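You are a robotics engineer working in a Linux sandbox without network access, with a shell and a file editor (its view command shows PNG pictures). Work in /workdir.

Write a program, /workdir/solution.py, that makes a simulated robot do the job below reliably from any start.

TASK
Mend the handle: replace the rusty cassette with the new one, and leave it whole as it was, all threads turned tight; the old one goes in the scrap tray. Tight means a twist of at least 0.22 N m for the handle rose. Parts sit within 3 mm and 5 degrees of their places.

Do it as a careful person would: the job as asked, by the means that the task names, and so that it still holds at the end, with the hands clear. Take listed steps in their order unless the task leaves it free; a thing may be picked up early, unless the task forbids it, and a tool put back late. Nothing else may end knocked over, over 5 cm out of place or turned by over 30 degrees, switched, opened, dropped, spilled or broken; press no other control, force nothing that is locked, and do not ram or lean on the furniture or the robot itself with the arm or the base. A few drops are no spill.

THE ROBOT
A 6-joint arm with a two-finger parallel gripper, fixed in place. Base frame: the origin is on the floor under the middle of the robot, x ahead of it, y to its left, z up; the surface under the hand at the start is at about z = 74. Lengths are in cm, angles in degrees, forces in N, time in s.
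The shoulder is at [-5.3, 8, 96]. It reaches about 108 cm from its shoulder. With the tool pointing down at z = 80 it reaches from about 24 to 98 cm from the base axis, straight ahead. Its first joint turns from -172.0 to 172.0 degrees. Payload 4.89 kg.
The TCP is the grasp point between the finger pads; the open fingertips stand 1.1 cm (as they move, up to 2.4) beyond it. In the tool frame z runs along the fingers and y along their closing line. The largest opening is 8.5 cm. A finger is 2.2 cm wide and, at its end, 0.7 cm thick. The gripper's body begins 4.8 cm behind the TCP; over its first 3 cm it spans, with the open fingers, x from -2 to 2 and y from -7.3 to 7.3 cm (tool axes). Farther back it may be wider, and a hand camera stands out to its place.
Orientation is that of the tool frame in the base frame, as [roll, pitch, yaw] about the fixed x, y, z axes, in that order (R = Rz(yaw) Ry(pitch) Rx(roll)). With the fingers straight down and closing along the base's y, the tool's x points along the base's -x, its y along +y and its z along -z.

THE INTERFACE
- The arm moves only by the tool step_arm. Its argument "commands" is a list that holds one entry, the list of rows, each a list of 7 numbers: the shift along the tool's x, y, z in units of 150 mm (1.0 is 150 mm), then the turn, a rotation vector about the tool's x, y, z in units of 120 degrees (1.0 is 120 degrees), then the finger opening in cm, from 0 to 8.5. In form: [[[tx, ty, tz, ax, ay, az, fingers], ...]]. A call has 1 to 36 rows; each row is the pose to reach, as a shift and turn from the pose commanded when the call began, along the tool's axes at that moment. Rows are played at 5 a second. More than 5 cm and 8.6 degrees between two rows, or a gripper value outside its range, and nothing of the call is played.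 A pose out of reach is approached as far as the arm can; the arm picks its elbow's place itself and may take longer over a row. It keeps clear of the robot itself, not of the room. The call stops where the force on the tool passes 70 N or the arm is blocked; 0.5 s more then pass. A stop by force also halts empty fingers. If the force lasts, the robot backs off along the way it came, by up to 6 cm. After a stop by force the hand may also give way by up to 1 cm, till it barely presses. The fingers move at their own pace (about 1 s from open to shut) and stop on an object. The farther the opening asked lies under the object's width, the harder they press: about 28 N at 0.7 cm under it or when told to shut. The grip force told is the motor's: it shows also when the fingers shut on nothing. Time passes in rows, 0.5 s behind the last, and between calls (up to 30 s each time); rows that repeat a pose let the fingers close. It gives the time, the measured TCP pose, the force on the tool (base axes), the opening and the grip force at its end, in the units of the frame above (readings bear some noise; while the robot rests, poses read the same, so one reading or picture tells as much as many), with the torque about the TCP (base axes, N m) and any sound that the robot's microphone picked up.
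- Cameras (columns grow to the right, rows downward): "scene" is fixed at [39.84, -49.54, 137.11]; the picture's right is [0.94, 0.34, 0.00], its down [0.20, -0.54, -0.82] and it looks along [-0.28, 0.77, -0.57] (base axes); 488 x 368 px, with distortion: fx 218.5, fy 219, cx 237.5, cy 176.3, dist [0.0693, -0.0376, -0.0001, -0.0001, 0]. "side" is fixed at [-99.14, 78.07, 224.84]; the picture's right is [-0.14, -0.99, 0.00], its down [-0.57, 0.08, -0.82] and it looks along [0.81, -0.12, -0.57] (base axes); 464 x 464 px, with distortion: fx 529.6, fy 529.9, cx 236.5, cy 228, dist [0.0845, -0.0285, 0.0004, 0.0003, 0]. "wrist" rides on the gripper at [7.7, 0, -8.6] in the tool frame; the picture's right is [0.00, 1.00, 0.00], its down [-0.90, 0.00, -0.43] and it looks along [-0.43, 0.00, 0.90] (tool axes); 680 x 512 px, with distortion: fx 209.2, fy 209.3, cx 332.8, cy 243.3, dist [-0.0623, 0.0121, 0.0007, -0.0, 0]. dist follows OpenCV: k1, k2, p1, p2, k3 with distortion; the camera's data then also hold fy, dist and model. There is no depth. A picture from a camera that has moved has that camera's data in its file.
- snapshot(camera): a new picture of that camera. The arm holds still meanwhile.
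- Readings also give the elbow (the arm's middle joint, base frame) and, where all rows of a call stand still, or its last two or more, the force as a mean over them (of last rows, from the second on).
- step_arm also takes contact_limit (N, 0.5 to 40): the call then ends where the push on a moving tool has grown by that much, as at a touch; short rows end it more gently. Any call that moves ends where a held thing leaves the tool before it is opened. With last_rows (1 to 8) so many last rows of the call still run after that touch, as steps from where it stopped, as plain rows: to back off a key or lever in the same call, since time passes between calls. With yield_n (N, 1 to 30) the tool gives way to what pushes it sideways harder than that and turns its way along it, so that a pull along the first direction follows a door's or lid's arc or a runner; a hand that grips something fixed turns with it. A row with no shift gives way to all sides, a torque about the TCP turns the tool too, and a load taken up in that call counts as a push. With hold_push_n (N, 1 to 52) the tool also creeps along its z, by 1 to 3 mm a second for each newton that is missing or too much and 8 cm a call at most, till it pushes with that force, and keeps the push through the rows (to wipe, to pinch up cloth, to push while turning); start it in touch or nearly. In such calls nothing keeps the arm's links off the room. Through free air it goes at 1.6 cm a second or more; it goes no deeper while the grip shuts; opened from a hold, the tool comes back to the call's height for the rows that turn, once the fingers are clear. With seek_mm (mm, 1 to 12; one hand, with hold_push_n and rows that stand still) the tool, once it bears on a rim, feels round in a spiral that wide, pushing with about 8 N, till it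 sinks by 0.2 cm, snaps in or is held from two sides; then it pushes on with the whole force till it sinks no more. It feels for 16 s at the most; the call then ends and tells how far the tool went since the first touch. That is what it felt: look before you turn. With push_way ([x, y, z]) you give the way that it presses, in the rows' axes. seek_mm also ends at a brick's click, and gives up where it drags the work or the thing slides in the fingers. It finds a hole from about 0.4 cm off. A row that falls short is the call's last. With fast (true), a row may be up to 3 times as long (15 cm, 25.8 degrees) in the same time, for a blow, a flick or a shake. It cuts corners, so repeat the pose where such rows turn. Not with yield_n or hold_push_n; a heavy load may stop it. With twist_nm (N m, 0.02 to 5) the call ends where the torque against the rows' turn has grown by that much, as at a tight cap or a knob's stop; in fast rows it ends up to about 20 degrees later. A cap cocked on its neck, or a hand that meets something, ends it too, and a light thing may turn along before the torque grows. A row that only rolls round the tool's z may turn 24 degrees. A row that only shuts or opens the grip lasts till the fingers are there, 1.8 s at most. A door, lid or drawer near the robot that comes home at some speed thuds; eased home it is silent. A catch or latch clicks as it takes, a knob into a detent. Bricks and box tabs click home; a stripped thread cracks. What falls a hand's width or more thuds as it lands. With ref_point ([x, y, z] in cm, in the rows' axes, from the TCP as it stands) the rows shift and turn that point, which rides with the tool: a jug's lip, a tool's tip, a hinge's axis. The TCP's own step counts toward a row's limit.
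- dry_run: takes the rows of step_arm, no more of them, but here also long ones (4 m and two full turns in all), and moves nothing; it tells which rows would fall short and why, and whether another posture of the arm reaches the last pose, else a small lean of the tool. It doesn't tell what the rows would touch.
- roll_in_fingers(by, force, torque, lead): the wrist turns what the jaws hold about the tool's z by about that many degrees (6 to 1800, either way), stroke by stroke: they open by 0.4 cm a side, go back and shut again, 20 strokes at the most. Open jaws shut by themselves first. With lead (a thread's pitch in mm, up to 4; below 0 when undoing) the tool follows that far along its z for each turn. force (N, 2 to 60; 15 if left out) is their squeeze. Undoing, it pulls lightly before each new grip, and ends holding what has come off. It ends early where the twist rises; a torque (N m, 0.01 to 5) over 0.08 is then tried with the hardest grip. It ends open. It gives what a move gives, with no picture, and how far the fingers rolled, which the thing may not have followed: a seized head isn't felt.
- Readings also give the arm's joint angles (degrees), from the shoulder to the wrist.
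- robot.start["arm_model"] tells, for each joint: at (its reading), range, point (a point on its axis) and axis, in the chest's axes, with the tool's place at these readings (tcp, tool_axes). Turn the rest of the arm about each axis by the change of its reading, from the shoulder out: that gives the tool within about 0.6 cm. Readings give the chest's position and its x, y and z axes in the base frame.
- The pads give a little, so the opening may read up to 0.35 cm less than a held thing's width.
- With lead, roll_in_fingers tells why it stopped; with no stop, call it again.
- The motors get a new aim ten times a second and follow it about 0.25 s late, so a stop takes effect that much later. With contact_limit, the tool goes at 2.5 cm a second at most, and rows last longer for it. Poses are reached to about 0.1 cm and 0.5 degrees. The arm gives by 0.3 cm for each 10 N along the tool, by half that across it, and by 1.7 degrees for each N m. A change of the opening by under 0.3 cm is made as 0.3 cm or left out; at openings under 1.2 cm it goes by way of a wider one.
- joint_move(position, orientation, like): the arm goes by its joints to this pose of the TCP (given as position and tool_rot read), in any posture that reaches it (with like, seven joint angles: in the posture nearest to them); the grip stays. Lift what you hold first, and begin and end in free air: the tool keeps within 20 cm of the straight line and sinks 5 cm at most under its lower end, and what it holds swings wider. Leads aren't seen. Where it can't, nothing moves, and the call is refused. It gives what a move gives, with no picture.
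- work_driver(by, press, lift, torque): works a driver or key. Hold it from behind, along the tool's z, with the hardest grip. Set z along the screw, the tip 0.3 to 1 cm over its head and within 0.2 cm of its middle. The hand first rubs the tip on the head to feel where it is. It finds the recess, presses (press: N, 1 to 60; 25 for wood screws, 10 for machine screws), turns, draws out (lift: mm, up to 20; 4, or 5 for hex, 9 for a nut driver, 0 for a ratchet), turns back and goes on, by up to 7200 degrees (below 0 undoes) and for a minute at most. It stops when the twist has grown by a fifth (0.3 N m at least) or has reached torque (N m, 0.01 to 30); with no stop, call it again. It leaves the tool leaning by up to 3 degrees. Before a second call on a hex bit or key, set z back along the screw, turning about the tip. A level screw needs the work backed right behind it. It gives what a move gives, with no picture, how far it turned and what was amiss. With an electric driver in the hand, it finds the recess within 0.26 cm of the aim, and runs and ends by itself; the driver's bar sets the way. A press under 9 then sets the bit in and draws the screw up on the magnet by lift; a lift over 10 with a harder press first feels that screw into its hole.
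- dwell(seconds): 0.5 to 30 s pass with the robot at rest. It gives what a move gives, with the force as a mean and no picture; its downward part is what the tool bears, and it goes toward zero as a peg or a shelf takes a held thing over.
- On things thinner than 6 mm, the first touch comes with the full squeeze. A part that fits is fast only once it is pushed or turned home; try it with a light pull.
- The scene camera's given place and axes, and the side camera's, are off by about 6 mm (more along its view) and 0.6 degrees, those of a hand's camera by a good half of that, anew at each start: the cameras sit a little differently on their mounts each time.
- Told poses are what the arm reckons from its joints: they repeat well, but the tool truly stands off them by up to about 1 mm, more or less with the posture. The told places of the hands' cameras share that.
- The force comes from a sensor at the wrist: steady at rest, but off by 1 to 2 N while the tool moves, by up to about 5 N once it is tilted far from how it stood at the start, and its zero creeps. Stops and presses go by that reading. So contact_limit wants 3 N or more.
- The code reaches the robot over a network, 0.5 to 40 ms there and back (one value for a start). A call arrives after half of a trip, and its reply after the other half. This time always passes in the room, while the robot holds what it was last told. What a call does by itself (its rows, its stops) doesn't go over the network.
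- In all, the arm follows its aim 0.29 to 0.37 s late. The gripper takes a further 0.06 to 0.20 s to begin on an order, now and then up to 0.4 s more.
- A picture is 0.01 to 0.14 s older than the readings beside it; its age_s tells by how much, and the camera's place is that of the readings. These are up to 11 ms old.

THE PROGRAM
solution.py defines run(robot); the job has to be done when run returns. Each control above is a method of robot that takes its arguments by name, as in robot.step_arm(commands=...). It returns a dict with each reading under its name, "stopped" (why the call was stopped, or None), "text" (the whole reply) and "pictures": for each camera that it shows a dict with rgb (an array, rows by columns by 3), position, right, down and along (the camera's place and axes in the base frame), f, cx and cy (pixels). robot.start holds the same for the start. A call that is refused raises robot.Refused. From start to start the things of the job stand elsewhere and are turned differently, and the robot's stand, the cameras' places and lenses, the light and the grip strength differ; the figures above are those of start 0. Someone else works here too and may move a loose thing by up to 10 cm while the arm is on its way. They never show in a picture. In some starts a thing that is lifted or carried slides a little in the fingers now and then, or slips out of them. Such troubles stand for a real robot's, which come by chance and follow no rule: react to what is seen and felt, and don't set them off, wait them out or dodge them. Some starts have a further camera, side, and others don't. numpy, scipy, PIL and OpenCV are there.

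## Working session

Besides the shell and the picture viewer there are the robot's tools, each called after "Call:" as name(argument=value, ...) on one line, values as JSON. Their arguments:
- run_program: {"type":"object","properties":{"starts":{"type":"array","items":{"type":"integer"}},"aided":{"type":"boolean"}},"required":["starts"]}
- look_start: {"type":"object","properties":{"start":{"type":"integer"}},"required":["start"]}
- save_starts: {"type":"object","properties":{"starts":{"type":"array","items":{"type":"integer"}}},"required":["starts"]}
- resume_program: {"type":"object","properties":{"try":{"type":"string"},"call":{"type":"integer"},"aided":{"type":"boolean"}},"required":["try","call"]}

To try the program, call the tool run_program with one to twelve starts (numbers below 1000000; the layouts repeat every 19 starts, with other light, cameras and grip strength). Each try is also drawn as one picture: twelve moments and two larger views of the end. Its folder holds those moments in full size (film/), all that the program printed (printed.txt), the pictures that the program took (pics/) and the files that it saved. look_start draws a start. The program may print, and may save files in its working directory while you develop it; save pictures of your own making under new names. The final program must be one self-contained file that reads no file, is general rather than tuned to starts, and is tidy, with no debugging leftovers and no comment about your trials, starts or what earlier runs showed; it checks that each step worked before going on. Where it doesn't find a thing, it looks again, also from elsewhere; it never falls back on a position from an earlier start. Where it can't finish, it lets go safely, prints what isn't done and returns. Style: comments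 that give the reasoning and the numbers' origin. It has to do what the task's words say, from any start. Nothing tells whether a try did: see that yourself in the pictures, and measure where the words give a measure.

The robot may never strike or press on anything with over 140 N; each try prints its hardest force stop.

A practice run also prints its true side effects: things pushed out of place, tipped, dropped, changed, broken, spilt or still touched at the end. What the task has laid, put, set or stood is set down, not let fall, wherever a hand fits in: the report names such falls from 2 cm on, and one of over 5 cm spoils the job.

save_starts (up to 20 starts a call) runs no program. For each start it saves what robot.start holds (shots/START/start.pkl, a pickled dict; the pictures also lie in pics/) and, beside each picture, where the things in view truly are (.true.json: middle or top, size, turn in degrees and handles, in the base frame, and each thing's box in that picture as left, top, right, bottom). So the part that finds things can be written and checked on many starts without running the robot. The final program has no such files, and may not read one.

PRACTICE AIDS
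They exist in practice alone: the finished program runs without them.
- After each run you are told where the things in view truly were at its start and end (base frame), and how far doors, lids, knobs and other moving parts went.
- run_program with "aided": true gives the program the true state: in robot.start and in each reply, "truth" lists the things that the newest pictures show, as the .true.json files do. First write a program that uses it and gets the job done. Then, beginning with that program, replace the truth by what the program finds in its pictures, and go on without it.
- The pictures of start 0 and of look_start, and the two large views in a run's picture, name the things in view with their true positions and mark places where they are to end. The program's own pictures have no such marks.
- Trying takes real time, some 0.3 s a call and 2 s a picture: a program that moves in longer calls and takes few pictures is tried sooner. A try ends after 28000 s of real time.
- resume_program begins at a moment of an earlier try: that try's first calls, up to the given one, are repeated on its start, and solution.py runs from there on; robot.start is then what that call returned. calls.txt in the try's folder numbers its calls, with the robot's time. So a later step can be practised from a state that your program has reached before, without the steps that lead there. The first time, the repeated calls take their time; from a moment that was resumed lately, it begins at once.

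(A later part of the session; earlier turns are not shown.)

```bash
cd /workdir && cat src/h_job.py
```

```text
HOPELESS = 6.0      # the cost of a grasp from which a part cannot be turned upright


class Mender(Surveyor):
    """Takes the handle apart and builds it up again."""

    def __init__(self, robot):
        super().__init__(robot)
        # grip: where the TCP stands when the fingertips are 1 mm over the part's foot (the lever is
        # held at its elbow). spare: how much higher it may be held. seat and top: heights of its origin
        # and of its upper face when mounted. park: its place on the door meanwhile.
        self.lever = Part("lever", LEVER, 1.9, (-4.8, 0, -0.05), 0.8, seat=5.85, park=(11.5, -3.1))
        self.rose = Part("rose", ROSE, 5.2, (0, 0, 1.45), 0.6, seat=0.9, top=1.7, park=(6.2, 0))
        self.bush = Part("bush", BUSH, 1.8, (0, 0, 2.18), 0.3, seat=1.8, top=1.4, park=(-3.6, -3.6))
        self.rusty = Part("rusty cassette", RUSTY, 3.8, (0, 0, 1.97), 0.3, seat=0.8, top=1.2)
        self.cassette = Part("new cassette", CASSETTE, 3.8, (0, 0, 1.97), 0.3, seat=0.8, top=1.2)
        self.held = None            # the held part, with its centre and axes in the tool's axes
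        self.strokes_due = 4        # the rose's thread is 3.2 turns long, and a stroke is 240 degrees

    # ---- choosing poses

    def choose(self, part, tcps, axes, costs, width, back=0.0):
        """The cheapest of these tool poses that is in reach and leaves the hand clear, or None."""
        arm, bench = self.arm, self.bench
        headings = arm.angles(tcps, axes)[:, 0]
        costs = costs + np.abs(wrap(headings - bench.front)) / 360 + 0.05 * RANDOM.random(len(tcps))
        for missed in part.missed:      # a grasp within 25 degrees of one that failed
            costs += 1.5 * ((axes * missed).sum((1, 2)) > 2.81)
        fine = arm.reaches(tcps + UP, axes) & (np.abs(headings - arm.outward(arm.wrist(tcps, axes)[0])) < 160)
        tight, roomy = bench.ground(part, 0.15), bench.ground(part, 0.7)
        spread = hand_points(width + part.play)
        points = np.concatenate([hand_points(width), spread, spread - back * UP])
        best = None
        for k in np.flatnonzero(fine)[np.argsort(costs[fine])]:
            if best is not None and costs[k] > costs[best]:
                break
            hand = np.concatenate([placed(points, tcps[k], axes[k]), arm.housings(tcps[k], axes[k])])
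            if gap(hand, tight) > 0:
                costs[k] += 0.6 * (gap(hand, roomy) < 0)
                if best is None or costs[k] < costs[best]:
                    best = k
        return best

    def true_grasp(self, part):
        """The best grasp along the part's own axis, which leaves it ready for the spindle, or None.

        It is given as the arguments of `take`.
        """
        spins = (0, 180) if part is self.lever else range(0, 360, 10)
        spin, higher = (grid.ravel() for grid in np.meshgrid(spins, np.linspace(0, part.spare, 4)))
        lean = part.axes
        if part is self.lever and tilt(lean) < 25 and abs(lean[2, 0]) < 0.06:
            lean = rot("z", bearing(lean[:, 0]))        # the pads themselves bring a hanging neck plumb
        axes = lean @ rot("z", spin[:, None]) @ DOWN
        tcps = part.centre + (part.grip + higher[:, None] * UP) @ lean.T
        costs = 1.5 * higher / part.spare + 2 * np.abs(axes[:, 2, 1]) + (part is self.lever) * spin / 90
        k = self.choose(part, tcps, axes, costs, part.width, 2.0) if tilt(lean) < 42 else None
        return None if k is None else (part, tcps[k], axes[k], part.width, lean)

    def makeshift_grasps(self, part):
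        """Grasps across a part that lies badly: TCPs, axes, costs and the width between the pads."""
        if part is self.lever:      # anywhere on the bar
            grid = np.meshgrid(np.arange(-2.5, 5, 1.0), (0, 180), range(-40, 41, 20), range(-20, 21, 10))
            along, spin, pitch, roll = (values.ravel() for values in grid)
            bar = part.axes[:, 0]
            level = rot("yz", (-np.degrees(np.arcsin(bar[2])), bearing(bar)))
            axes = level @ rot("z", spin[:, None]) @ DOWN @ rot("yx", np.stack([pitch, roll], -1))
            tcps = part.centre + along[:, None] * bar - (fingertip(1.9) - 0.8) * axes[:, :, 2]
            fine = axes[:, 2, 2] < -0.7
            return tcps[fine], axes[fine], (np.abs(along) / 5 + np.abs(pitch) / 20 + np.abs(roll) / 20)[fine], 1.9
        # The pads close on a point just under the rim's upper edge, `depth` from their end and `aside`
        # from their middle. The bush offers its sleeve or its flange, whichever is up.
        normal = part.axes[:, 2]
        width, level = part.width, (part.shape.hull[:, 2].max() - 0.15) * normal[2]
        if part is self.bush and normal[2] < 0.7:
            width, level = 3.7, -0.5
        headings = np.arange(0, 360, 10.0) if abs(normal[2]) > 0.98 else bearing(normal) + vec(0, 180)
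        grid = np.meshgrid(headings, [*range(-50, 61, 10), 66], (-0.8, -0.4, 0, 0.4, 0.8), (0.3, 0.5, 0.8, 1.2))
        heading, pitch, aside, depth = (values.ravel() for values in grid)
        axes = rot("z", heading[:, None]) @ DOWN @ rot("y", pitch[:, None])
        tcps = (part.centre + level * normal - aside[:, None] * axes[:, :, 0]
                - (fingertip(width) - depth)[:, None] * axes[:, :, 2])
        # The pitch at which the hand would hold the part upright, and how far that is beyond its range.
        across, _, along = (normal @ axes).T
        upright = np.degrees(np.arctan2(across, -along))
        beyond = np.abs(upright - np.clip(upright, -50, 70))
        costs = np.where(beyond < 67, beyond / 30 + np.abs(pitch) / 200, HOPELESS + np.abs(pitch) / 10)
        if width < 2:       # the pads' corners must stay off the bush's flange
            costs += 20 * (level + depth * along - aside * across - 1.1 * np.abs(across) < -0.35)
        return tcps, axes, costs + np.abs(aside) / 2 + (1.2 - depth), width

    # ---- taking and laying

    def take(self, part, tcp, axes, width, part_axes):
        arm = self.arm
        back = tcp - 2.0 * axes[:, 2]
        self.travel(back, axes, opening=width + part.play)
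        arm.open(width + part.play)
        if part is self.cassette and tilt(part_axes) < 45 and not self.on_spindle(part, part.centre, part.axes):
            self.square_yaw(part, self.look())
            part_axes = part.axes
        part.missed.append(axes)
        if arm.move(back, step=0.5, contact_limit=5) or arm.move(tcp, step=0.4, contact_limit=5):
            if np.linalg.norm(arm.measured[0] - tcp) > 0.2:
                raise Dropped
        tcp = arm.measured[0]
        if not arm.grip(width):
            raise Dropped
        centre = axes.T @ (part.centre - tcp) * (1, 0, 1)       # the pads have centred it
        self.held, part.state, part.missed = (part, centre, axes.T @ part_axes), "held", []
        self.load = placed(part.shape.hull, *self.held[1:])

    def let_go(self):
        """Open a little, so that the fingers push nothing aside, and draw back."""
        arm = self.arm
        width = arm.held_width or arm.reading["gripper_width"]
        self.held, self.load = None, np.zeros((0, 3))
        arm.open(min(max(width, arm.opening) + 1.3, 8.5))
        arm.to_height(arm.tcp[2] + 2.5, step=1.5)

    def abandon(self):
        """Lower what may still be held till it touches something, and let go."""
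        with suppress(Dropped):
            if self.arm.held_width:
                self.arm.to_height(self.bench.table, step=0.4, contact_limit=5)
        self.let_go()

    def poses_for(self, centres, part_axes):
        """The tool poses that give the held part these poses."""
        _, centre, axes = self.held
        turned = part_axes @ axes.T
        return centres - turned @ centre, turned

    def lay(self, centres, part_axes, costs):
        """Set the held part down in the best of these poses."""
        arm, part = self.arm, self.held[0]
        tcps, axes = self.poses_for(centres, part_axes)
        k = self.choose(part, tcps, axes, costs, arm.held_width)
        if k is None:
            raise Failed(f"there is no room to put down the {part.name}")
        self.travel(tcps[k], axes[k])
        # It may have slid down in the fingers or drooped, so the last stretch is felt.
        height = tcps[k, 2]
        arm.to_height(min(arm.tcp[2], height + 2.5), step=2)
        arm.to_height(min(arm.tcp[2], height + 0.8), step=0.4, contact_limit=8)
        arm.to_height(height - 0.5, step=0.2, contact_limit=4)
        part.lies(np.broadcast_to(centres, tcps.shape)[k], part_axes[k])
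        self.let_go()

    def lay_level(self, point):
        """Set the held round part down upright, at any heading."""
        part = self.held[0]
        spins = rot("z", np.arange(0, 360, 10.0)[:, None])
        swing = wrap(self.arm.angles(*self.poses_for(point, spins))[:, 0] - bearing(-self.arm.axes[:, 0]))
        self.lay(point - part.shape.hull[:, 2].min() * UP, spins, np.abs(swing) / 720)

    def park_lever(self):
        """The bar lies across the door, and the neck hangs over its edge.

        A neck that sticks out sideways swings down when let go, which rolls the bar 1.5 cm its way.
        """
        bench = self.bench
        roll = np.arange(-180, 180, 5.0)
        part_axes = rot("xz", np.stack([roll, np.full_like(roll, bench.front)], -1))
        centres = bench.at(*self.lever.park, 0.95) + 1.5 * part_axes[:, :, 2] * (1, 1, 0)
        self.lay(centres, part_axes, np.abs(roll) / 30)
        self.lever.centre, self.lever.axes = bench.at(*self.lever.park, 0.95), rot("z", bench.front)

    def free_spot(self):
        """The roomiest place on the bare table that leaves the arm reach to lean the hand."""
        bench = self.bench
        ground = bench.ground()
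        free = bench.bare & (ground(bench.cells) < bench.table + 0.1)
        free = cv2.morphologyEx(free.astype(np.uint8), cv2.MORPH_CLOSE, np.ones((3, 3)))
        room = bench.COARSE * cv2.distanceTransform(np.pad(free, 1), cv2.DIST_L2, 3)[1:-1, 1:-1]
        reach = np.linalg.norm((bench.cells - self.arm.base)[..., :2], axis=-1)
        merit = (np.minimum(room, 11) - np.maximum(reach - 75, 0) - np.maximum(45 - reach, 0)
                 - 0.1 * np.linalg.norm(bench.cells - bench.at(4, 0, 0), axis=-1))
        return bench.cells[np.unravel_index(merit.argmax(), merit.shape)]

    def drag(self, part):
        """Press the fingertips on a part that no grasp fits, and slide it 3 cm along the freest way."""
        arm, ground = self.arm, self.bench.ground(part, 0.5)
        hull, ways = placed(part.shape.hull, part.centre, part.axes), circle(3, 0, 24)
        swept = hull + np.linspace(0.3, 1.5, 5)[:, None, None, None] * ways[:, None]
        way = ways[np.abs(ground(swept) - hull[:, 2].min()).sum((0, 2)).argmin()]
        axes = rot("z", np.arange(0, 360, 10.0)[:, None]) @ DOWN
        tcp = vec(*part.centre[:2], hull[:, 2].max() + fingertip(0))
        k = self.choose(part, np.tile(tcp, (len(axes), 1)), axes, np.zeros(len(axes)), 0.0)
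        if k is None:
            raise Failed(f"the {part.name} lies where the hand cannot take it")
        self.travel(tcp, axes[k], opening=1.3)
        arm.open(1.3)
        arm.to_height(tcp[2] - 1.0, step=0.2, contact_limit=5)
        arm.move(arm.tcp + way, step=0.3, hold_push_n=7)
        arm.resync()
        arm.to_height(arm.tcp[2] + 2.5, step=1.5)
        part.centre, part.state = part.centre + way, "lost"
        self.search(self.bench.tray)        # it may have been dragged along

    def set_right(self, part):
        """Pick up a part anyhow and lay it down better.

        A disc on its back is taken with the hand leaning one way and let go leaning the other way,
        past its tipping point. Where the hand has no room to lean, it is first moved into the open.
        """
        tcps, axes, costs, width = self.makeshift_grasps(part)
        k = self.choose(part, tcps, axes, costs, width, 2.0)
        if k is None:
            return self.drag(part)
        self.take(part, tcps[k], axes[k], width, part.axes)
        if part is self.lever:
            return self.park_lever()
        heading, pitch = (values.ravel() for values in np.meshgrid(range(0, 360, 15), range(-55, 76, 5)))
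        hands = rot("z", heading[:, None]) @ DOWN @ rot("y", pitch[:, None])
        # A fingertip may reach the table first; the part then has the last millimetres to fall.
        _, centre, held_axes = self.held
        part_low, hand_low = ((hands[:, 2] @ (points - centre).T).min(1) for points in (self.load, hand_points(width)))
        fall = np.maximum(part_low - hand_low + 0.1, 0)
        leans = tilt(hands @ held_axes) if costs[k] < HOPELESS else 180 - tilt(hands @ held_axes)
        self.lay(self.free_spot() + (fall - part_low)[:, None] * UP, hands @ held_axes, leans / 10 + fall)
        part.state = "lost"

    def fetch(self, part):
        """Get the part into the hand, upright and free of the spindle's catch or thread."""
        for _ in range(5):
            self.locate(part)
            grasp = self.true_grasp(part)
            if grasp:
                break
            self.set_right(part)
        else:
            raise Failed(f"the {part.name} could not be set upright")
        self.take(*grasp)
        if self.on_spindle(part, part.centre, part.axes):
            if part is self.rose:
                self.unscrew()
            # Slowly at first: the lever's catch lets go at about 10 N.
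            if self.arm.to_height(self.arm.tcp[2] + 1.0, step=0.25, contact_limit=30):
                raise Dropped

    # ---- the spindle

    def unscrew(self):
        """Turn the held rose anticlockwise, following its 1 mm pitch, till a light pull lifts it."""
        arm = self.arm
        tcp = vec(*self.bench.origin[:2], arm.tcp[2])
        middle = arm.outward(tcp)
        for _ in range(9):
            if self.strokes_due <= 0 and not arm.to_height(arm.tcp[2] + 0.6, step=0.15, contact_limit=7):
                return
            arm.open(6.3)
            arm.move(tcp, tool_axes(middle - 120), swing=8 if tilt(arm.axes @ DOWN) > 1 else 20)
            if not arm.grip(self.rose.width):
                raise Dropped
            tcp = tcp + 0.067 * UP
            arm.move(tcp, tool_axes(middle + 120), swing=20)
            self.strokes_due -= 1
            self.held = self.rose, self.held[1] * UP, DOWN
        raise Failed("the rose does not come off")

    def thread(self, part):
        """Lower the held part over the spindle. The chamfer guides it in from 2 mm and 6 degrees off."""
        arm, bench = self.arm, self.bench
        spins = {self.lever: [0], self.cassette: range(0, 360, 90)}.get(part, range(0, 360, 10))
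        part_axes = rot("z", bench.yaw + vec(*spins)[:, None])
        seat = bench.origin + part.seat * UP
        offset = ELBOW * (part is self.lever)
        tcps, axes = self.poses_for(seat - part_axes @ offset + 0.1 * UP, part_axes)
        k = self.choose(part, tcps, axes, np.zeros(len(tcps)), part.width)
        if k is None:
            raise Failed(f"there is no room to fit the {part.name}")
        self.travel(tcps[k], axes[k], rest=1)
        over = vec(*tcps[k, :2], arm.tcp[2])
        # If it stops on the tip, it has slid or turned in the fingers: try to either side.
        tries = [(0, 0), (0.3, 0), (-0.3, 0), (0.55, 0), (-0.55, 0)]
        if part is self.cassette:
            tries[1:] = [(0, 13), (0, -13), (0.3, 0), (-0.3, 0), (0, 26), (0, -26), (0, 39), (0, -39)]
        for aside, spin in tries:
            if aside or spin:
                arm.to_height(over[2])
                swing = rot("z", spin)
                arm.move(seat + swing @ (over + aside * axes[k, :, 0] - seat), swing @ axes[k], rest=1)
            # The arm takes 7 N to give way by 1 mm, so a part may bind on the chamfer; a firmer
            # push then goes on from where the chamfer has led the hand.
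            for force in (15, 26):
                arm.to_height(tcps[k, 2] - 0.3, step=0.2, contact_limit=force)
                if arm.measured[0][2] < tcps[k, 2] + 1.3:
                    part.centre, part.axes = seat - part_axes[k] @ offset, part_axes[k]
                    return True
                arm.resync()
        return False

    def sits_at(self, part, top):
        """Press the mounted part home with the fingertips, and tell if its face stands this high."""
        part.state = "mounted"
        height = self.touch(self.bench.at(0, 0, top), bearing(-self.arm.axes[:, 0]), 6.0) - self.bench.origin[2]
        return -0.17 < height - top < 0.22

    def sleeve_is_there(self):
        """The bush's flange adds only 2 mm to the stack, so its sleeve is gauged between the fingers too."""
        self.arm.move(self.bench.at(0, 0, self.bush.seat + 0.1) + self.bush.grip, step=0.5, contact_limit=5)
        found = self.arm.grip(self.bush.width)
        self.let_go()
        return found

    def tighten(self):
        """Screw the rose down. Twice the twist asked for is well under what makes the pads slip."""
        arm, rose = self.arm, self.rose
        arm.open(6.3)
        tcp = self.bench.at(0, 0, rose.seat + 0.2) + rose.grip
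        self.travel(tcp, tool_axes(arm.outward(tcp)))
        arm.move(tcp, step=0.5, contact_limit=5)
        for _ in range(4):      # a call ends after a minute, tight or not
            arm.reading = self.robot.roll_in_fingers(by=1620, force=20, lead=1.0, torque=0.45)
            arm.resync()
            tight = "torque asked for" in (arm.reading["stopped"] or "")
            if tight:
                break
        arm.opening = 6.3
        arm.to_height(arm.tcp[2] + 2.5, step=1.5)
        return tight

    # ---- the steps; each tells whether it worked

    def take_off(self, part):
        self.fetch(part)
        if part is self.lever:
            self.park_lever()
        else:
            self.lay_level(self.bench.at(*part.park, 0))
        return self.confirm(part)

    def scrap(self, part):
        tray = self.bench.tray

        def in_tray():
            self.locate(part)
            self.locate(tray)
            return (np.abs((part.centre - tray.centre) @ tray.axes) < (5.5, 4, 2.5)).all()

        if part.state == "lost" and in_tray() and not self.true_grasp(part):
            return True     # it has slipped into a corner of the tray, out of the fingers' reach
        self.fetch(part)
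        self.locate(tray)
        self.lay_level(tray.centre + 0.4 * UP)
        return in_tray()

    def put_on(self, part):
        arm = self.arm
        self.fetch(part)
        if not self.thread(part):       # lay it down, to take it afresh
            if part is self.lever:
                self.park_lever()
            else:
                self.lay_level(self.free_spot())
            return False
        if part is self.lever:          # its catch takes at 22 to 29 N
            arm.heard = ""
            for force in (20, 15, 12):
                if "snap" not in arm.heard:
                    arm.to_height(arm.tcp[2] - 0.8, step=0.12, contact_limit=force)
            arm.resync()
            self.let_go()
            part.state = "mounted"
            return "snap" in arm.heard
        arm.resync()
        self.let_go()
        if part is self.rose:           # loose, it rests on the thread's start, 3 mm high
            return self.sits_at(part, part.top + 0.3) and self.tighten() and self.sits_at(part, part.top)
        return self.sits_at(part, part.top) and (part is self.cassette or self.sleeve_is_there())

    def persist(self, step, part):
        for _ in range(7):
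            try:
                if step(part):
                    return
            except Dropped:
                print(f"The {part.name} is not in the hand; looking for it.")
                if self.held:
                    part.centre = self.arm.measured[0] + self.arm.axes @ self.held[1]
                self.robot.dwell(seconds=1.0)
                self.arm.resync()
                self.abandon()
            part.state = "lost"
        raise Failed(f"the {part.name} could not be handled")

    def prepare(self):
        views = self.survey()
        bench = self.bench
        bench.parts = [self.lever, self.rose, self.bush, self.rusty, self.cassette]
        for part in bench.parts[:4]:
            part.axes, part.state = rot("z", bench.yaw), "mounted"
            part.centre = bench.at(5.0 * (part is self.lever), 0, part.seat)
        for part in (bench.tray, self.cassette):
            centre, axes, score = self.find(part, views, bench.at(8, -3, 0), 38)
            if score > LIKELY:
                part.lies(*self.settled(part, views, centre, axes))
            else:
                self.search(part)

    def withdraw(self):
        """Put down what is still held, and lift the hand clear."""
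        if self.held:
            part, centre, axes = self.held
            with suppress(Dropped):
                if not self.on_spindle(part, self.arm.tcp + self.arm.axes @ centre, self.arm.axes @ axes):
                    self.travel(self.free_spot() + 8 * UP, tool_axes(self.bench.front))
            self.abandon()
        if self.bench:
            self.travel(self.bench.at(4, -14, 18), tool_axes(self.bench.front))


def run(robot):
    job = Mender(robot)
    steps = [("take off the lever", job.take_off, job.lever),
             ("unscrew the rose", job.take_off, job.rose),
             ("take off the bush", job.take_off, job.bush),
             ("put the rusty cassette in the scrap tray", job.scrap, job.rusty),
             ("fit the new cassette", job.put_on, job.cassette),
             ("put back the bush", job.put_on, job.bush),
             ("screw the rose tight", job.put_on, job.rose),
             ("push the lever home", job.put_on, job.lever)]
    try:
        job.prepare()
        while steps:
            job.persist(*steps[0][1:])
            print("Done:", steps.pop(0)[0])
    except (Failed, Dropped, robot.Refused) as trouble:
        print(f"Stopped: {trouble}. Not done:", "; ".join(step[0] for step in steps))
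    try:
        job.withdraw()
    except (Dropped, robot.Refused):
        print("The hand could not be drawn clear.")
```

```bash
cd /workdir && cat src/c_door.py src/e_bench.py src/f_arm.py
```

```text
def door_border():
    """Points and tangents round the door's top, in the door's axes from its middle."""
    corners = np.array([[-10, -6, 0], [10, -6, 0], [10, 6, 0], [-10, 6, 0]], float)
    sides = np.roll(corners, -1, 0) - corners
    shares = np.linspace(0.04, 0.96, 40)[:, None, None]
    return (corners + shares * sides).reshape(-1, 3), np.tile(unit(sides), (len(shares), 1))


def fit_door(views, door, calibrate, height_spread=1e-3):
    """Fit the middle of the door's top (x, y, z, yaw) to its edges, and if asked the camera's mount too.

    Returns door, mount and the share of the border in view that lies on an edge.
    """
    border, tangents = door_border()
    # The lever hides some of the border, whichever way it points.
    lever = np.array([[x, 0, 5.85] for x in np.arange(-8.5, 9, 0.5)]
                     + [[x, 0, z] for x in (-4, 4) for z in range(1, 6)])
    # The last unknown is how many pixels the bright top bleeds outward.
    prior = guess = np.concatenate([door, np.zeros(7)])
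    spread = vec(50, 50, height_spread, 90, 0.3, 0.3, 0.6, 0.4, 0.4, 0.4, 0.5)
    if not calibrate:
        spread[4:] = 1e-3

    def on_door(x, points):
        return x[:3] + points @ rot("z", x[3]).T

    def pixels(view, x, points):
        view.remount(x[4:10])
        return view.project(on_door(x, points))

    for reach in (14, 8, 4, 2.5, 2.5):
        offsets, matches = np.arange(-reach, reach + 0.1, 0.5), []
        for view in views:
            at, points = pixels(view, guess, border), on_door(guess, border)
            seen = view.sees(points) & ~view.behind(points, on_door(guess, lever), 1.5)
            outward = unit(pixels(view, guess, border + 0.1 * tangents) - at)[:, ::-1] * (-1, 1)
            profile = view.sample(at[:, None] + offsets[:, None] * outward[:, None]).min(-1)
            # The weakest colour falls alike toward the brown sides and toward the green table.
            fall = profile[:, :-2] - profile[:, 2:]
            weights = np.maximum(fall - 0.5 * fall.max(1)[:, None], 0) + 1e-9
            weights *= np.abs(np.arange(fall.shape[1]) - fall.argmax(1)[:, None]) <= 3
            edges = at + (weights @ offsets[1:-1] / weights.sum(1))[:, None] * outward
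            matches.append((view, edges, outward, seen & (fall.max(1) > 12), seen))

        def misses(x):
            return np.concatenate([((pixels(view, x, border) - edges) * outward).sum(1)[sharp] + x[10]
                                   for view, edges, outward, sharp, _ in matches])

        def residuals(x):
            miss = misses(x)
            return np.concatenate([miss / (1 + (7 * miss / reach) ** 2) ** 0.4, 0.5 * (x - prior) / spread])

        guess = least_squares(residuals, guess, x_scale="jac", max_nfev=25).x
    share = (np.abs(misses(guess)) < 1).sum() / max(sum(match[4].sum() for match in matches), 80)
    return guess[:4], guess[4:10], share


def tool_axes(heading, pitch=0.0, roll=0.0):
    """Heading runs from the camera to the fingers; a positive pitch raises the camera."""
    return rot("z", heading) @ DOWN @ rot("y", pitch) @ rot("x", roll)


def tilt(axes):
    return np.degrees(np.arccos(np.clip(axes[..., 2, 2], -1, 1)))


def hand_points(opening):
    """Points that fill the gripper and its camera (tool axes), closely enough to catch the spindle."""
    # The camera and its collar, as felt by leaning the hand onto the table.
    camera = np.array([[x, y, z] for z, far in ((-8.1, 8.8), (-11, 10)) for y in (-3, 3) for x in (-5.3, far)])
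    shares = np.stack(np.meshgrid(*(np.linspace(0, 1, n) for n in (4, 3, 4))), -1).reshape(-1, 1, 3)
    corners = np.array([[k >> 2, k >> 1 & 1, k & 1] for k in range(8)])
    weights = np.where(corners, shares, 1 - shares).prod(-1)
    return np.concatenate([weights @ block for block in gripper_blocks(opening) + [camera]])


def placed(points, centres, axes):
    """Points of a body at one pose or at many."""
    return centres[..., None, :] + points @ np.swapaxes(axes, -1, -2)


class Part:
    """A loose thing and where it is believed to be."""

    def __init__(self, name, shape, width=0.0, grip=(0, 0, 0), spare=0.0, seat=0.0, top=0.0, park=(0, 0)):
        self.name, self.shape = name, shape
        self.width, self.grip, self.spare = width, vec(*grip), spare    # grip: the TCP in the part's axes
        self.seat, self.top, self.park = seat, top, park
        self.play = 2.3 if shape is LEVER else 1.3      # how much wider than the part the fingers come down
        self.centre = self.axes = None
        self.state = "lost"     # or "mounted" (known to sit on the spindle), "loose", "held"
        self.missed = []        # tool axes of the grasps that have failed since the last good one

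    def lies(self, centre, axes):
        self.centre, self.axes, self.state = centre, axes, "loose"


class Bench:
    """The work place as a map of heights, for settling guessed poses and keeping the hand clear."""

    HALF, STEP, COARSE = 54, 0.15, 0.6

    def __init__(self, door, robot_base):
        self.origin, self.yaw = door[:3], door[3]
        self.table = self.origin[2] - DOOR_THICKNESS
        self.axes = rot("z", self.yaw)
        self.axes[:, 1] *= np.sign((self.origin - robot_base) @ self.axes[:, 1])
        self.front = bearing(self.axes[:, 1])       # the heading with the camera on the robot's side
        self.parts, self.tray = [], Part("scrap tray", TRAY)
        self.cells = level_grid(self.origin, self.HALF, self.COARSE, self.table)
        self.seen, self.bare = (np.zeros(self.cells.shape[:2], bool) for _ in range(2))

    def at(self, x, y, z):
        """From the spindle's foot: x along the lever, y away from the robot, z up."""
        return self.origin + self.axes @ vec(x, y, z)

    def box(self, x0, x1, y0, y1, top):
        return np.array([self.at(x, y, top) for x in (x0, x1) for y in (y0, y1)])

    def note(self, view):
        """Learn from a view where the table is bare, and blank the clutter and the door's edges in it."""
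        view.bench, seen, rgb = self, view.sees(self.cells), view.colours(self.cells)
        self.seen |= seen
        self.bare |= seen & is_green(rgb)
        # What covers the table over a width of 9 cm, and is neither door nor red tray, is no part either.
        known = is_green(rgb) | (rgb[..., 0] > 1.9 * rgb[..., 1])
        covered = np.uint8(~(seen & known) & view.not_under_door(self.cells))
        wide = cv2.morphologyEx(covered, cv2.MORPH_OPEN, round_kernel(15))
        kept = cv2.dilate(np.uint8(seen), round_kernel(5)) > cv2.dilate(wide * seen, round_kernel(5))
        outlines = [np.int32(view.project(self.cells[line[:, 0, 1], line[:, 0, 0]]))
                    for line in cv2.findContours(np.uint8(kept), cv2.RETR_LIST, cv2.CHAIN_APPROX_NONE)[0]]
        view.clear *= cv2.fillPoly(np.zeros_like(view.clear), outlines, 1)
        corners = self.box(-6, 14, -6, 6, 0)[[0, 1, 3, 2]]
        for start, end in zip(corners, np.roll(corners, 1, 0)):
            facing = (view.position - start)[:2] @ ((start + end) / 2 - self.at(4, 0, 0))[:2] > 0
            for sink in (0, DOOR_THICKNESS)[:1 + facing]:
                line = view.project(np.linspace(start, end, 20) - sink * UP)
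                cv2.polylines(view.clear, [np.int32(np.round(line))], False, 0, 3)

    def pixels(self, points, step):
        return (points[..., :2] - self.origin[:2] + self.HALF) / step

    def lookup(self, chart, points):
        last = len(chart) - 1
        cell = np.clip(self.pixels(points, 2 * self.HALF / last) + 0.5, 0, last).astype(np.int32)
        return chart[cell[..., 1], cell[..., 0]]

    def strangers(self):
        """Heights of whatever else covers the table, and of what lies beyond its edge."""
        covered = (self.seen & ~self.bare).astype(np.uint8)
        known = [self.box(-10, 18, -10, 10, 0)]
        if self.tray.centre is not None:
            known.append(placed(TRAY_RIM * 1.6, self.tray.centre, self.tray.axes))
        for corners in known:
            cv2.fillConvexPoly(covered, cv2.convexHull(np.int32(self.pixels(corners, self.COARSE))), 0)
        covered = cv2.morphologyEx(covered, cv2.MORPH_OPEN, round_kernel(9))
        # Their height is unknown; the tallest is the leaflet, which leans back and stands 27 cm.
        return np.minimum(2 * self.COARSE * cv2.distanceTransform(covered, cv2.DIST_L2, 3), 27)

    def ground(self, without=None, margin=0.0, supports=False):
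        """A function that gives the height of what stands at or within `margin` of given points.

        With `supports`, only what a part may lie on counts: neither the spindle nor strangers.
        """
        solids = [self.box(-6, 14, -6, 6, 0), self.box(-7.2, -6, -0.8, 0.8, -1.3), self.origin + circle(2.2, 0.4, 24)]
        for x in (-3, 11):      # the brackets
            solids += [self.box(x - 1, x + 1, -8.2, 8.2, -4.2), self.box(x - 1, x + 1, -6.2, 6.2, -2)]
        if not supports:
            solids.append(self.box(-0.4, 0.4, -0.4, 0.4, 4.5))
        if self.tray.centre is not None and without is not self.tray:
            outer, inner, floor = (placed(TRAY_RIM * scale, self.tray.centre, self.tray.axes)
                                   for scale in ((1, 1, 1), (0.94, 0.92, 1), (1, 1, 0.13)))
            solids += [floor] + [np.array([outer[k - 1], outer[k], inner[k - 1], inner[k]]) for k in range(4)]
        for part in self.parts:
            if part is not without and part.state in ("mounted", "loose"):
                rings = [placed(ring, part.centre, part.axes) for ring in part.shape.rings]
                solids += [np.concatenate(pair) for pair in zip(rings, rings[1:])]
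        size = int(2 * self.HALF / self.STEP) + 1
        heights = cv2.resize(self.strangers(), (size, size)) * (not supports) + np.float32(self.table)
        for solid in sorted(solids, key=lambda points: points[:, 2].max()):
            outline = cv2.convexHull(np.round(self.pixels(solid, self.STEP)).astype(np.int32))
            cv2.fillConvexPoly(heights, outline, float(solid[:, 2].max()))
        reach = 2 * int(round(margin / self.STEP)) + 1
        heights = cv2.dilate(heights, round_kernel(reach))
        return lambda points: self.lookup(heights, points)


def gap(points, ground):
    """The least height of a set of points over the ground."""
    return (points[..., 2] - ground(points)).min(-1)


class Arm:
    """Moves in base coordinates. Rows count from the commanded pose, so that pose is kept track of."""

    def __init__(self, robot):
        self.robot, self.reading = robot, robot.start
        self.base = vec(*robot.start["chest position"]) + robot.start["arm_model"]["point"][0]
        self.opening, self.held_width, self.heard = 8.5, None, ""
        self.resync()

    @property
    def measured(self):
        return vec(*self.reading["position"]), rot("xyz", self.reading["tool_rot"])

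    def resync(self):
        self.tcp, self.axes = self.measured

    def outward(self, tcp):
        """The heading in the middle of the last joint's range; the wrist stands 13.3 cm off the arm's plane."""
        way = tcp - self.base
        return bearing(way) - np.degrees(np.arcsin(13.3 / np.maximum(np.hypot(way[..., 0], way[..., 1]), 14)))

    def wrist(self, tcp, axes):
        """The places of the last two wrist joints (link lengths from the arm's model)."""
        outer = tcp - 24.2 * axes[..., 2]
        angle = np.radians(self.outward(outer))
        left = np.stack([-np.sin(angle), np.cos(angle), 0 * angle], -1)
        return outer, outer - 10 * unit(np.cross(axes[..., 2], left)) - 13.3 * left

    def housings(self, tcp, axes):
        """Points on the undersides of those two joints."""
        outer, inner = self.wrist(tcp, axes)
        return np.concatenate([outer[..., None, :] + circle(5, -5, 8), inner[..., None, :] + circle(5, -7, 8)], -2)

    def reaches(self, tcp, axes):
        """Upper arm and forearm span 81.7 cm; a little is kept back from the stretched posture."""
        return np.linalg.norm(self.wrist(tcp, axes)[1] - self.base, axis=-1) < 81.2

    def angles(self, tcp, axes):
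        """Heading, pitch and roll, with the heading unwrapped so that no move crosses the wrist's stop."""
        heading, pitch, roll = Rotation.from_matrix(axes @ DOWN).as_euler("ZYX", degrees=True).T
        middle = self.outward(tcp - 24.2 * axes[..., 2])
        return np.stack([middle + wrap(heading - middle), pitch, -roll], -1)

    def path(self, tcp, axes, step, swing=8.0):
        start, end = self.angles(self.tcp, self.axes), self.angles(tcp, axes)
        count = int(np.ceil(max(np.linalg.norm(tcp - self.tcp) / step, np.abs(end - start).sum() / swing, 0.5)))
        shares = np.arange(1, count + 1) / count
        return [(self.tcp + share * (tcp - self.tcp), tool_axes(*(start + share * (end - start)))) for share in shares]

    def play(self, poses, **limits):
        """One call through the poses; True if it was stopped."""
        rows = [[*self.axes.T @ (tcp - self.tcp) / 15,
                 *Rotation.from_matrix(self.axes.T @ axes).as_rotvec(degrees=True) / 120, self.opening]
                for tcp, axes in poses]
        self.reading = self.robot.step_arm(commands=[np.array(rows).tolist()], **limits)
        why, text = self.reading["stopped"] or "", self.reading["text"]
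        self.heard += " ".join(line for line in text.splitlines() if line.startswith("heard"))
        if "row's line" in why:
            # After a touch the command stays on the line that was being followed.
            way = unit(poses[-1][0] - self.tcp)
            self.tcp = self.tcp + way * ((self.measured[0] - self.tcp) @ way)
        elif why or "out of reach" in text:
            self.resync()
        else:
            self.tcp, self.axes = poses[-1]
        if self.held_width and ("left the tool" in why or self.reading["gripper_width"] < self.held_width - 0.45):
            self.held_width = None
            raise Dropped
        return bool(why)

    def follow(self, poses, rest=0, **limits):
        """Go through the poses, one a row, then stand for `rest` rows; True if stopped."""
        last = self.tcp
        for k, (place, turned) in enumerate(poses):
            for _ in range(200):    # what is out of reach is drawn in toward the robot
                if self.reaches(place, turned):
                    break
                place = place - 0.2 * unit((place - self.base) * (1, 1, 0))
            last = last + unit(place - last) * min(np.linalg.norm(place - last), 4.8)       # a row's limit is 5 cm
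            poses[k] = last, turned
        poses += poses[-1:] * rest
        # A rotation vector must stay under half a turn within one call.
        turning = np.abs(self.angles(*poses[-1]) - self.angles(self.tcp, self.axes)).sum()
        size = 36 if turning < 170 else min(int(160 * (len(poses) - rest) / turning), 36)
        return any(self.play(poses[k:k + size], **limits) for k in range(0, len(poses), size))

    def move(self, tcp=None, axes=None, step=3.0, swing=8.0, **options):
        """Go straight, `step` cm and `swing` degrees a row; True if stopped."""
        tcp, axes = self.tcp if tcp is None else tcp, self.axes if axes is None else axes
        return self.follow(self.path(tcp, axes, step, swing), **options)

    def to_height(self, z, **options):
        return self.move(vec(*self.tcp[:2], z), **options)

    def settle(self):
        """In free air the measured pose tells what is commanded; this keeps rounding from adding up."""
        tcp, axes = self.measured
        self.tcp = self.tcp + 0.3 * (tcp - self.tcp)
        self.axes = self.axes @ turn(0.3 * Rotation.from_matrix(self.axes.T @ axes).as_rotvec(degrees=True))

    def grip(self, width):
        """Close with the full squeeze; True if something of that width is held."""
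        self.opening = max(width - 1.3, 0)
        self.move(rest=2)
        self.held_width = width if abs(self.reading["gripper_width"] - width) < 0.35 else None
        return self.held_width is not None

    def open(self, opening):
        self.opening, self.held_width = opening, None
        self.move(rest=1)
```

```bash
cd /workdir && cat src/z_debug.py t19.py t20.py t7.py dev.py ed.py build.sh; ls runs | tail -20
```

```text
# ---------------- practice only: logging
import pickle, time as _time, copy as _copy
np.set_printoptions(suppress=True, precision=2, linewidth=200)
NAMES={'lever':'door lever','rose':'handle rose','bush':'nylon bush','rusty cassette':'rusty cassette','new cassette':'cassette','scrap tray':'scrap tray'}
class Log:
    n=0; truth={}; save=True
def _look(self):
    r=self.robot.snapshot(camera="wrist"); Log.n+=1
    view=View(r["pictures"]["wrist"],(*self.arm.measured,self.arm.reading["gripper_width"]),self.mount); view.n=Log.n
    view.truth={o['name']:o for o in r.get('truth') or []}; Log.truth.update(view.truth)
    if self.bench: self.bench.note(view)
    return view
Surveyor.look=_look
def L(self,p): return self.bench.axes.T@(p-self.bench.origin)
def err(self,part,c,A):
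    o=Log.truth.get(NAMES[part.name])
    if not o: return ''
    c=c+A@{LEVER:vec(.75,0,-1.25),TRAY:vec(0,0,1.5)}.get(part.shape,0*UP)
    return f"err {self.bench.axes.T@(c-o['centre'])} tilt {tilt(A):.0f}/{o['tilt']}"
def dump(self,tag,part,views,**kw):
    b=self.bench
    pickle.dump(dict(views=[(v.picture,v.clear>.5) for v in views],mount=self.mount,white=self.white,door=vec(*b.origin,b.yaw),base=self.arm.base,seen=b.seen,bare=b.bare,
        parts={p.name:(p.centre,p.axes,p.state) for p in b.parts+[b.tray]},name=part.name,truth=Log.truth.get(NAMES[part.name]),**kw),open(f'd{Log.n:03d}_{tag}_{part.name.replace(" ","_")}.pkl','wb'))
def wrapm(cls,name,after):
    f=getattr(cls,name)
    def g(self,*a,**k):
        t=_time.process_time(); r=f(self,*a,**k); after(self,r,_time.process_time()-t,*a,**k); return r
    setattr(cls,name,g)
def T(self): return f"[{self.arm.reading['time']:.0f}s #{Log.n}]"
def _find(self,r,dt,part,views,centre,radius,wrong=()):
    print(' ',T(self),'find',part.name,'r',radius,L(self,r[0]),f'tilt {tilt(r[1]):.0f} score {r[2]:.2f}',err(self,part,r[0],r[1]),f'{dt:.0f}s')
    if self.bench.tray.centre is not None and part.centre is not None or r[2]<.4: dump(self,'find',part,views,centre=centre,radius=radius,result=r)
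wrapm(Surveyor,'find',_find)
def _refine(self,r,dt,part,views,*a,**k): Log.last=r,views
wrapm(Surveyor,'refine',_refine)
def _confirm(self,r,dt,part):
    if VERBOSE or not r: print(' ',T(self),'confirm',part.name,r,L(self,Log.last[0][0]),f'{Log.last[0][2]:.2f}',err(self,part,*Log.last[0][:2]))
    if not r or part.shape is LEVER: dump(self,'confirm',part,Log.last[1],result=Log.last[0])
wrapm(Surveyor,'confirm',_confirm)
def _survey(self,r,dt):
    o=Log.truth.get('handle rose'); print(' ',T(self),'door',self.bench.origin,round(self.bench.yaw,1),'mount',self.mount,o and self.bench.origin-o['centre']+[0,0,.9])
wrapm(Surveyor,'survey',_survey)
wrapm(Surveyor,'touch',lambda self,r,dt,p,*a: print(' ',T(self),f'touch {r-p[2]:+.2f}',self.arm.reading['force']))
def _yaw(self,r,dt,part,view):
    o=Log.truth.get('cassette'); o and print('   yaw err',round(wrap(bearing(part.axes[:,0])-o['yaw'],90),1)); dump(self,'yaw',part,[view],result=(part.centre,part.axes))
wrapm(Surveyor,'square_yaw',_yaw)
def _take(self,r,dt,part,tcp,axes,*a):
    ang=self.arm.angles(tcp,axes)-[self.bench.front,0,0]
    if VERBOSE or np.abs(ang[1:]).max()>1: print(' ',T(self),'took',part.name,ang.round(),'held',self.held[1],'tcp',L(self,self.arm.measured[0]),self.arm.reading['force'],self.arm.reading['gripper_width'])
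wrapm(Mender,'take',_take)
wrapm(Mender,'thread',lambda self,r,dt,part: (VERBOSE or not r) and print(' ',T(self),'thread',part.name,r,L(self,self.arm.measured[0]+self.arm.axes@self.held[1]),self.arm.reading['force']))
wrapm(Mender,'lay',lambda self,r,dt,*a: [print('   laid',p.name,f'tilt {tilt(p.axes):.0f}',L(self,p.centre)) for p in self.bench.parts if p.state=='loose' and p.shape is not LEVER and tilt(p.axes)>30])
import sys as _sys
def _init(self,*a):
    f=_sys._getframe(1); o=f.f_locals.get('self'); arm=getattr(o,'arm',o); r=arm.reading; chain=[]
    while f and f.f_code.co_name!='persist':
        if f.f_code.co_name not in ('g','<genexpr>'): chain.append(f'{f.f_code.co_name}:{f.f_lineno}')
        f=f.f_back
    print(f"   [{r['time']:.0f}s] DROPPED",' '.join(chain[:7]),'|',(r['stopped'] or '')[:100],r['force'],r['gripper_width'],r['position'])
Dropped.__init__=_init
def _play(self,r,dt,poses,**k):
    why=self.reading['stopped'] or ''; g=self.reading; f=_sys._getframe(2); chain=[]
    while f and f.f_code.co_name not in ('persist','run'):
        if f.f_code.co_name not in ('g','<genexpr>','follow','move'): chain.append(f.f_code.co_name)
        f=f.f_back
    open('replies.txt','a').write(f"{g['time']:.1f} {'<'.join(chain)} n{len(poses)} {g['position']} w{g['gripper_width']} F{g['force']} T{g['wrist_torque']} {why[:60]} {[l for l in g['text'].splitlines() if l.startswith('heard')] or ''}\n")
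    if why and ('contact_limit' not in k or 'changed by as much' not in why or k['contact_limit']==15 and np.abs(poses[-1][0]-poses[0][0])[:2].max()>.1): print(f"   [{self.reading['time']:.0f}s] STOP",why[:150],k,self.reading['force'])
wrapm(Arm,'play',_play)
VERBOSE=False
import builtins as _b
def print(*a):
    s=' '.join(map(str,a)); open('log.txt','a').write(s+'\n')
    if 'DROPPED' in s: _b.print(s.split('|')[0].replace('play:','').replace('follow:','')[:110])
    elif any(w in s for w in ('Stopped','STOP','FAIL','CHECK','could not','thread')): _b.print(s[:200])
_run=run
def run(robot):
    import types
    box={}; _i=Mender.__init__
    def init(self,r): _i(self,r); box['job']=self
    Mender.__init__=init
    _run(robot); job=box['job']; job.look(); t=Log.truth; b=job.bench; bad=[]
    for name,want in (('door lever',b.at(5.75,0,4.6)),('handle rose',b.at(0,0,.9)),('cassette',b.at(0,0,.8)),('nylon bush',b.at(0,0,1.8))):
        o=t[name]
        if np.linalg.norm(want-o['centre'])>.33 or o['tilt']>2: bad.append((name,(o['centre']-want).round(2),o['tilt']))
    if abs(wrap(t['door lever']['yaw']-b.yaw))>3: bad.append('lever yaw')
    if np.linalg.norm(np.subtract(t['rusty cassette']['centre'],t['scrap tray']['centre']))>4: bad.append('rusty')
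    print('CHECK',bad or 'ok')
from t7 import *
fs=sorted(glob.glob('runs/029*/d*_yaw_*.pkl')+glob.glob('runs/03[0-9]*/d*_yaw_*.pkl'))
D=[]
for f in fs:
    d=loadd(f); t=d['truth']
    if t is None or t['tilt']>3: continue
    v=d['vs'][0]; c,A=d['result']
    D.append((f,v.picture,d['mount'],c,A,t['yaw'],d['white']))
pickle.dump(D,open('v/yaws.pkl','wb')); print(len(D))
e=np.array([wrap(bearing(A[:,0])-y,90) for _,_,_,c,A,y,_ in D]); print(e.round(1),e.mean(),e.std())
from dev import *
D=pickle.load(open('v/yaws.pkl','rb'))
V=[View(p,None,m) for _,p,m,*_ in D]
def harm(v,c,A,chan,z=.4,r0=.62,p=2,lo=.55,hi=.9,raw=False):
    g=level_grid((0,0),1.0,.025,z)
    src=v.picture['rgb'].astype(np.float32) if raw else v.rgb
    px=v.project(c+g@A.T).astype(np.float32)
    im=cv2.remap(src,px,None,cv2.INTER_CUBIC)
    s=chan(im); r=np.hypot(g[...,0],g[...,1])
    hub=np.median(s[(r>.62)&(r<.75)]); inn=np.percentile(s[r<.3],85)
    s=np.clip((s-inn)/(hub-inn),lo,hi)
    gy,gx=np.gradient(s); zz=gx+1j*gy
    w=np.clip((r0+.1-r)/.1,0,1)
    return bearing(A[:,0])+np.degrees(np.angle((w*np.abs(zz)**p*np.exp(4j*np.angle(zz))).sum()))/4
if __name__=='__main__':
  for name,chan in (('R',lambda im:im[...,0]),('R-B',lambda im:im[...,0]-im[...,2]),('R/G',lambda im:im[...,0]/(im[...,1]+10)),('Y',lambda im:im@vec(.3,.59,.11)),('R-G',lambda im:im[...,0]-im[...,1])):
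    for lo,hi in ((.1,.9),(.3,.8),(.5,.8)):
      for r0 in (.55,.65):
        for p in (1,2):
          e=np.array([wrap(harm(v,d[3],d[4],chan,r0=r0,p=p,lo=lo,hi=hi)-d[5],90) for v,d in zip(V,D)])
          print(name,lo,hi,r0,p,f'mean {e.mean():.2f} sd {e.std():.2f} max {np.abs(e).max():.1f}')
from t6 import *
class FakeArm: pass
def surveyor(d):
    s=Mender.__new__(Mender); s.arm=FakeArm(); s.arm.base=d['base']; s.mount=d['mount']; s.white=d['white']
    s.bench=Bench(d['door'],d['base']); s.bench.seen=d['seen']; s.bench.bare=d['bare']
    class R: start={'chest position':[0,0,0],'arm_model':{'point':[d['base']]},'position':[0,0,0],'tool_rot':[180,0,180]}
    m=Mender(R); m.bench=s.bench; m.mount=s.mount; m.white=s.white
    m.bench.parts=[m.lever,m.rose,m.bush,m.rusty,m.cassette]
    m.P={p.name:p for p in m.bench.parts+[m.bench.tray]}
    for k,(c,a,st) in d['parts'].items(): p=m.P[k]; p.centre,p.axes,p.state=c,a,st
    return m
if __name__=='__main__':
    d=loadd('runs/022_start3/d007_find_scrap_tray.pkl'); m=surveyor(d)
    t=d['truth']; c=vec(*t['centre'])-1.5*UP+vec(-.2,.06,0); R=rot('z',t['yaw'])
    sc=m.scorer(m.bench.tray,d['vs'])
    for sg in (3,1.8,1,.6): print(sg,sc(np.array([c,d['result'][0]]),np.array([R,d['result'][1]]),sg))
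    for i in range(3):
        r=m.find(m.bench.tray,d['vs'],d['centre'],d['radius']); print(r[0]-c,bearing(r[1][:,0]),r[2])
import glob as _g
for _f in sorted(_g.glob('/workdir/src/[a-h]_*.py')): exec(open(_f).read())
import pickle,json,glob,time,os
from viewlib import save,grid,load
np.set_printoptions(suppress=True,precision=2,linewidth=170)
def mk(d,mount=np.zeros(6)):
    if isinstance(d,str): d=load(d)
    v=View(d['pic'],(np.array(d['pos']),rot('xyz',d['rot']),d['w']),mount); v.truth={o['name']:o for o in d.get('truth',[])}; return v
def true_door(v):
    r=v.truth['handle rose']; c=np.array(r['centre'][:2])
    if abs(r['yaw']+45)<1: c=np.round(c/.70711)*.70711
    return vec(*c,78.4,r['yaw'])
def draw(v,shape,c,R,im=None,half=60,zoom=3,at=None):
    P,T,f,w,b=shape.edges; eye=(v.position-c)@R; sight=eye-P
    shown=np.maximum((sight*f).sum(-1),(sight*w).sum(-1))>=0
    px=v.project(c+(P+b[:,None]*unit(np.cross(T,sight)))@R.T)[shown]
    m=np.round(v.project(c+R@shape.hull.mean(0) if at is None else at)).astype(int)
    im=np.pad(v.picture['rgb'],((300,300),(300,300),(0,0)))
    m=np.clip(m,-200,700)
    im=cv2.resize(np.ascontiguousarray(im[m[1]+300-half:m[1]+300+half,m[0]+300-half:m[0]+300+half]),None,fx=zoom,fy=zoom,interpolation=cv2.INTER_CUBIC)
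    if im.shape[:2]!=(int(2*half*zoom),)*2: im=np.zeros((int(2*half*zoom),)*2+(3,),np.uint8)
    for q in (px-m+half+.5)*zoom-.5: cv2.circle(im,tuple(np.round(q).astype(int)),1,(0,0,255),-1)
    return im
def white_of(vs,d):
    P=d[:3]+level_grid((4,0),5.5,.5,0).reshape(-1,3)*(1.7,1,1)@rot('z',d[3]).T
    return np.median(np.concatenate([v.colours(P)[v.sees(P)] for v in vs]),0)
SH={'handle rose':ROSE,'nylon bush':BUSH,'cassette':CASSETTE,'rusty cassette':RUSTY,'door lever':LEVER}
def sub(p,a,b):
    p='/workdir/src/'+p; s=open(p).read(); assert s.count(a)==1,(p,s.count(a),a); open(p,'w').write(s.replace(a,b))
def between(p,a,b,new):
    p='/workdir/src/'+p; s=open(p).read(); i=s.index(a); j=s.index(b,i); open(p,'w').write(s[:i]+new+s[j:])
#!/bin/sh
# build.sh [extra practice files]: concatenates the modules into solution.py
cd /workdir; cat src/[a-h]_*.py "$@" > solution.py; python -c "import solution"
032_start33
032_start34
033_start33
034_start35
034_start36
034_start37
034_start38
034_start39
034_start40
034_start41
034_start42
035_start35
036_start35
036_start43
036_start44
036_start45
036_start46
036_start47
036_start48
036_start49
```

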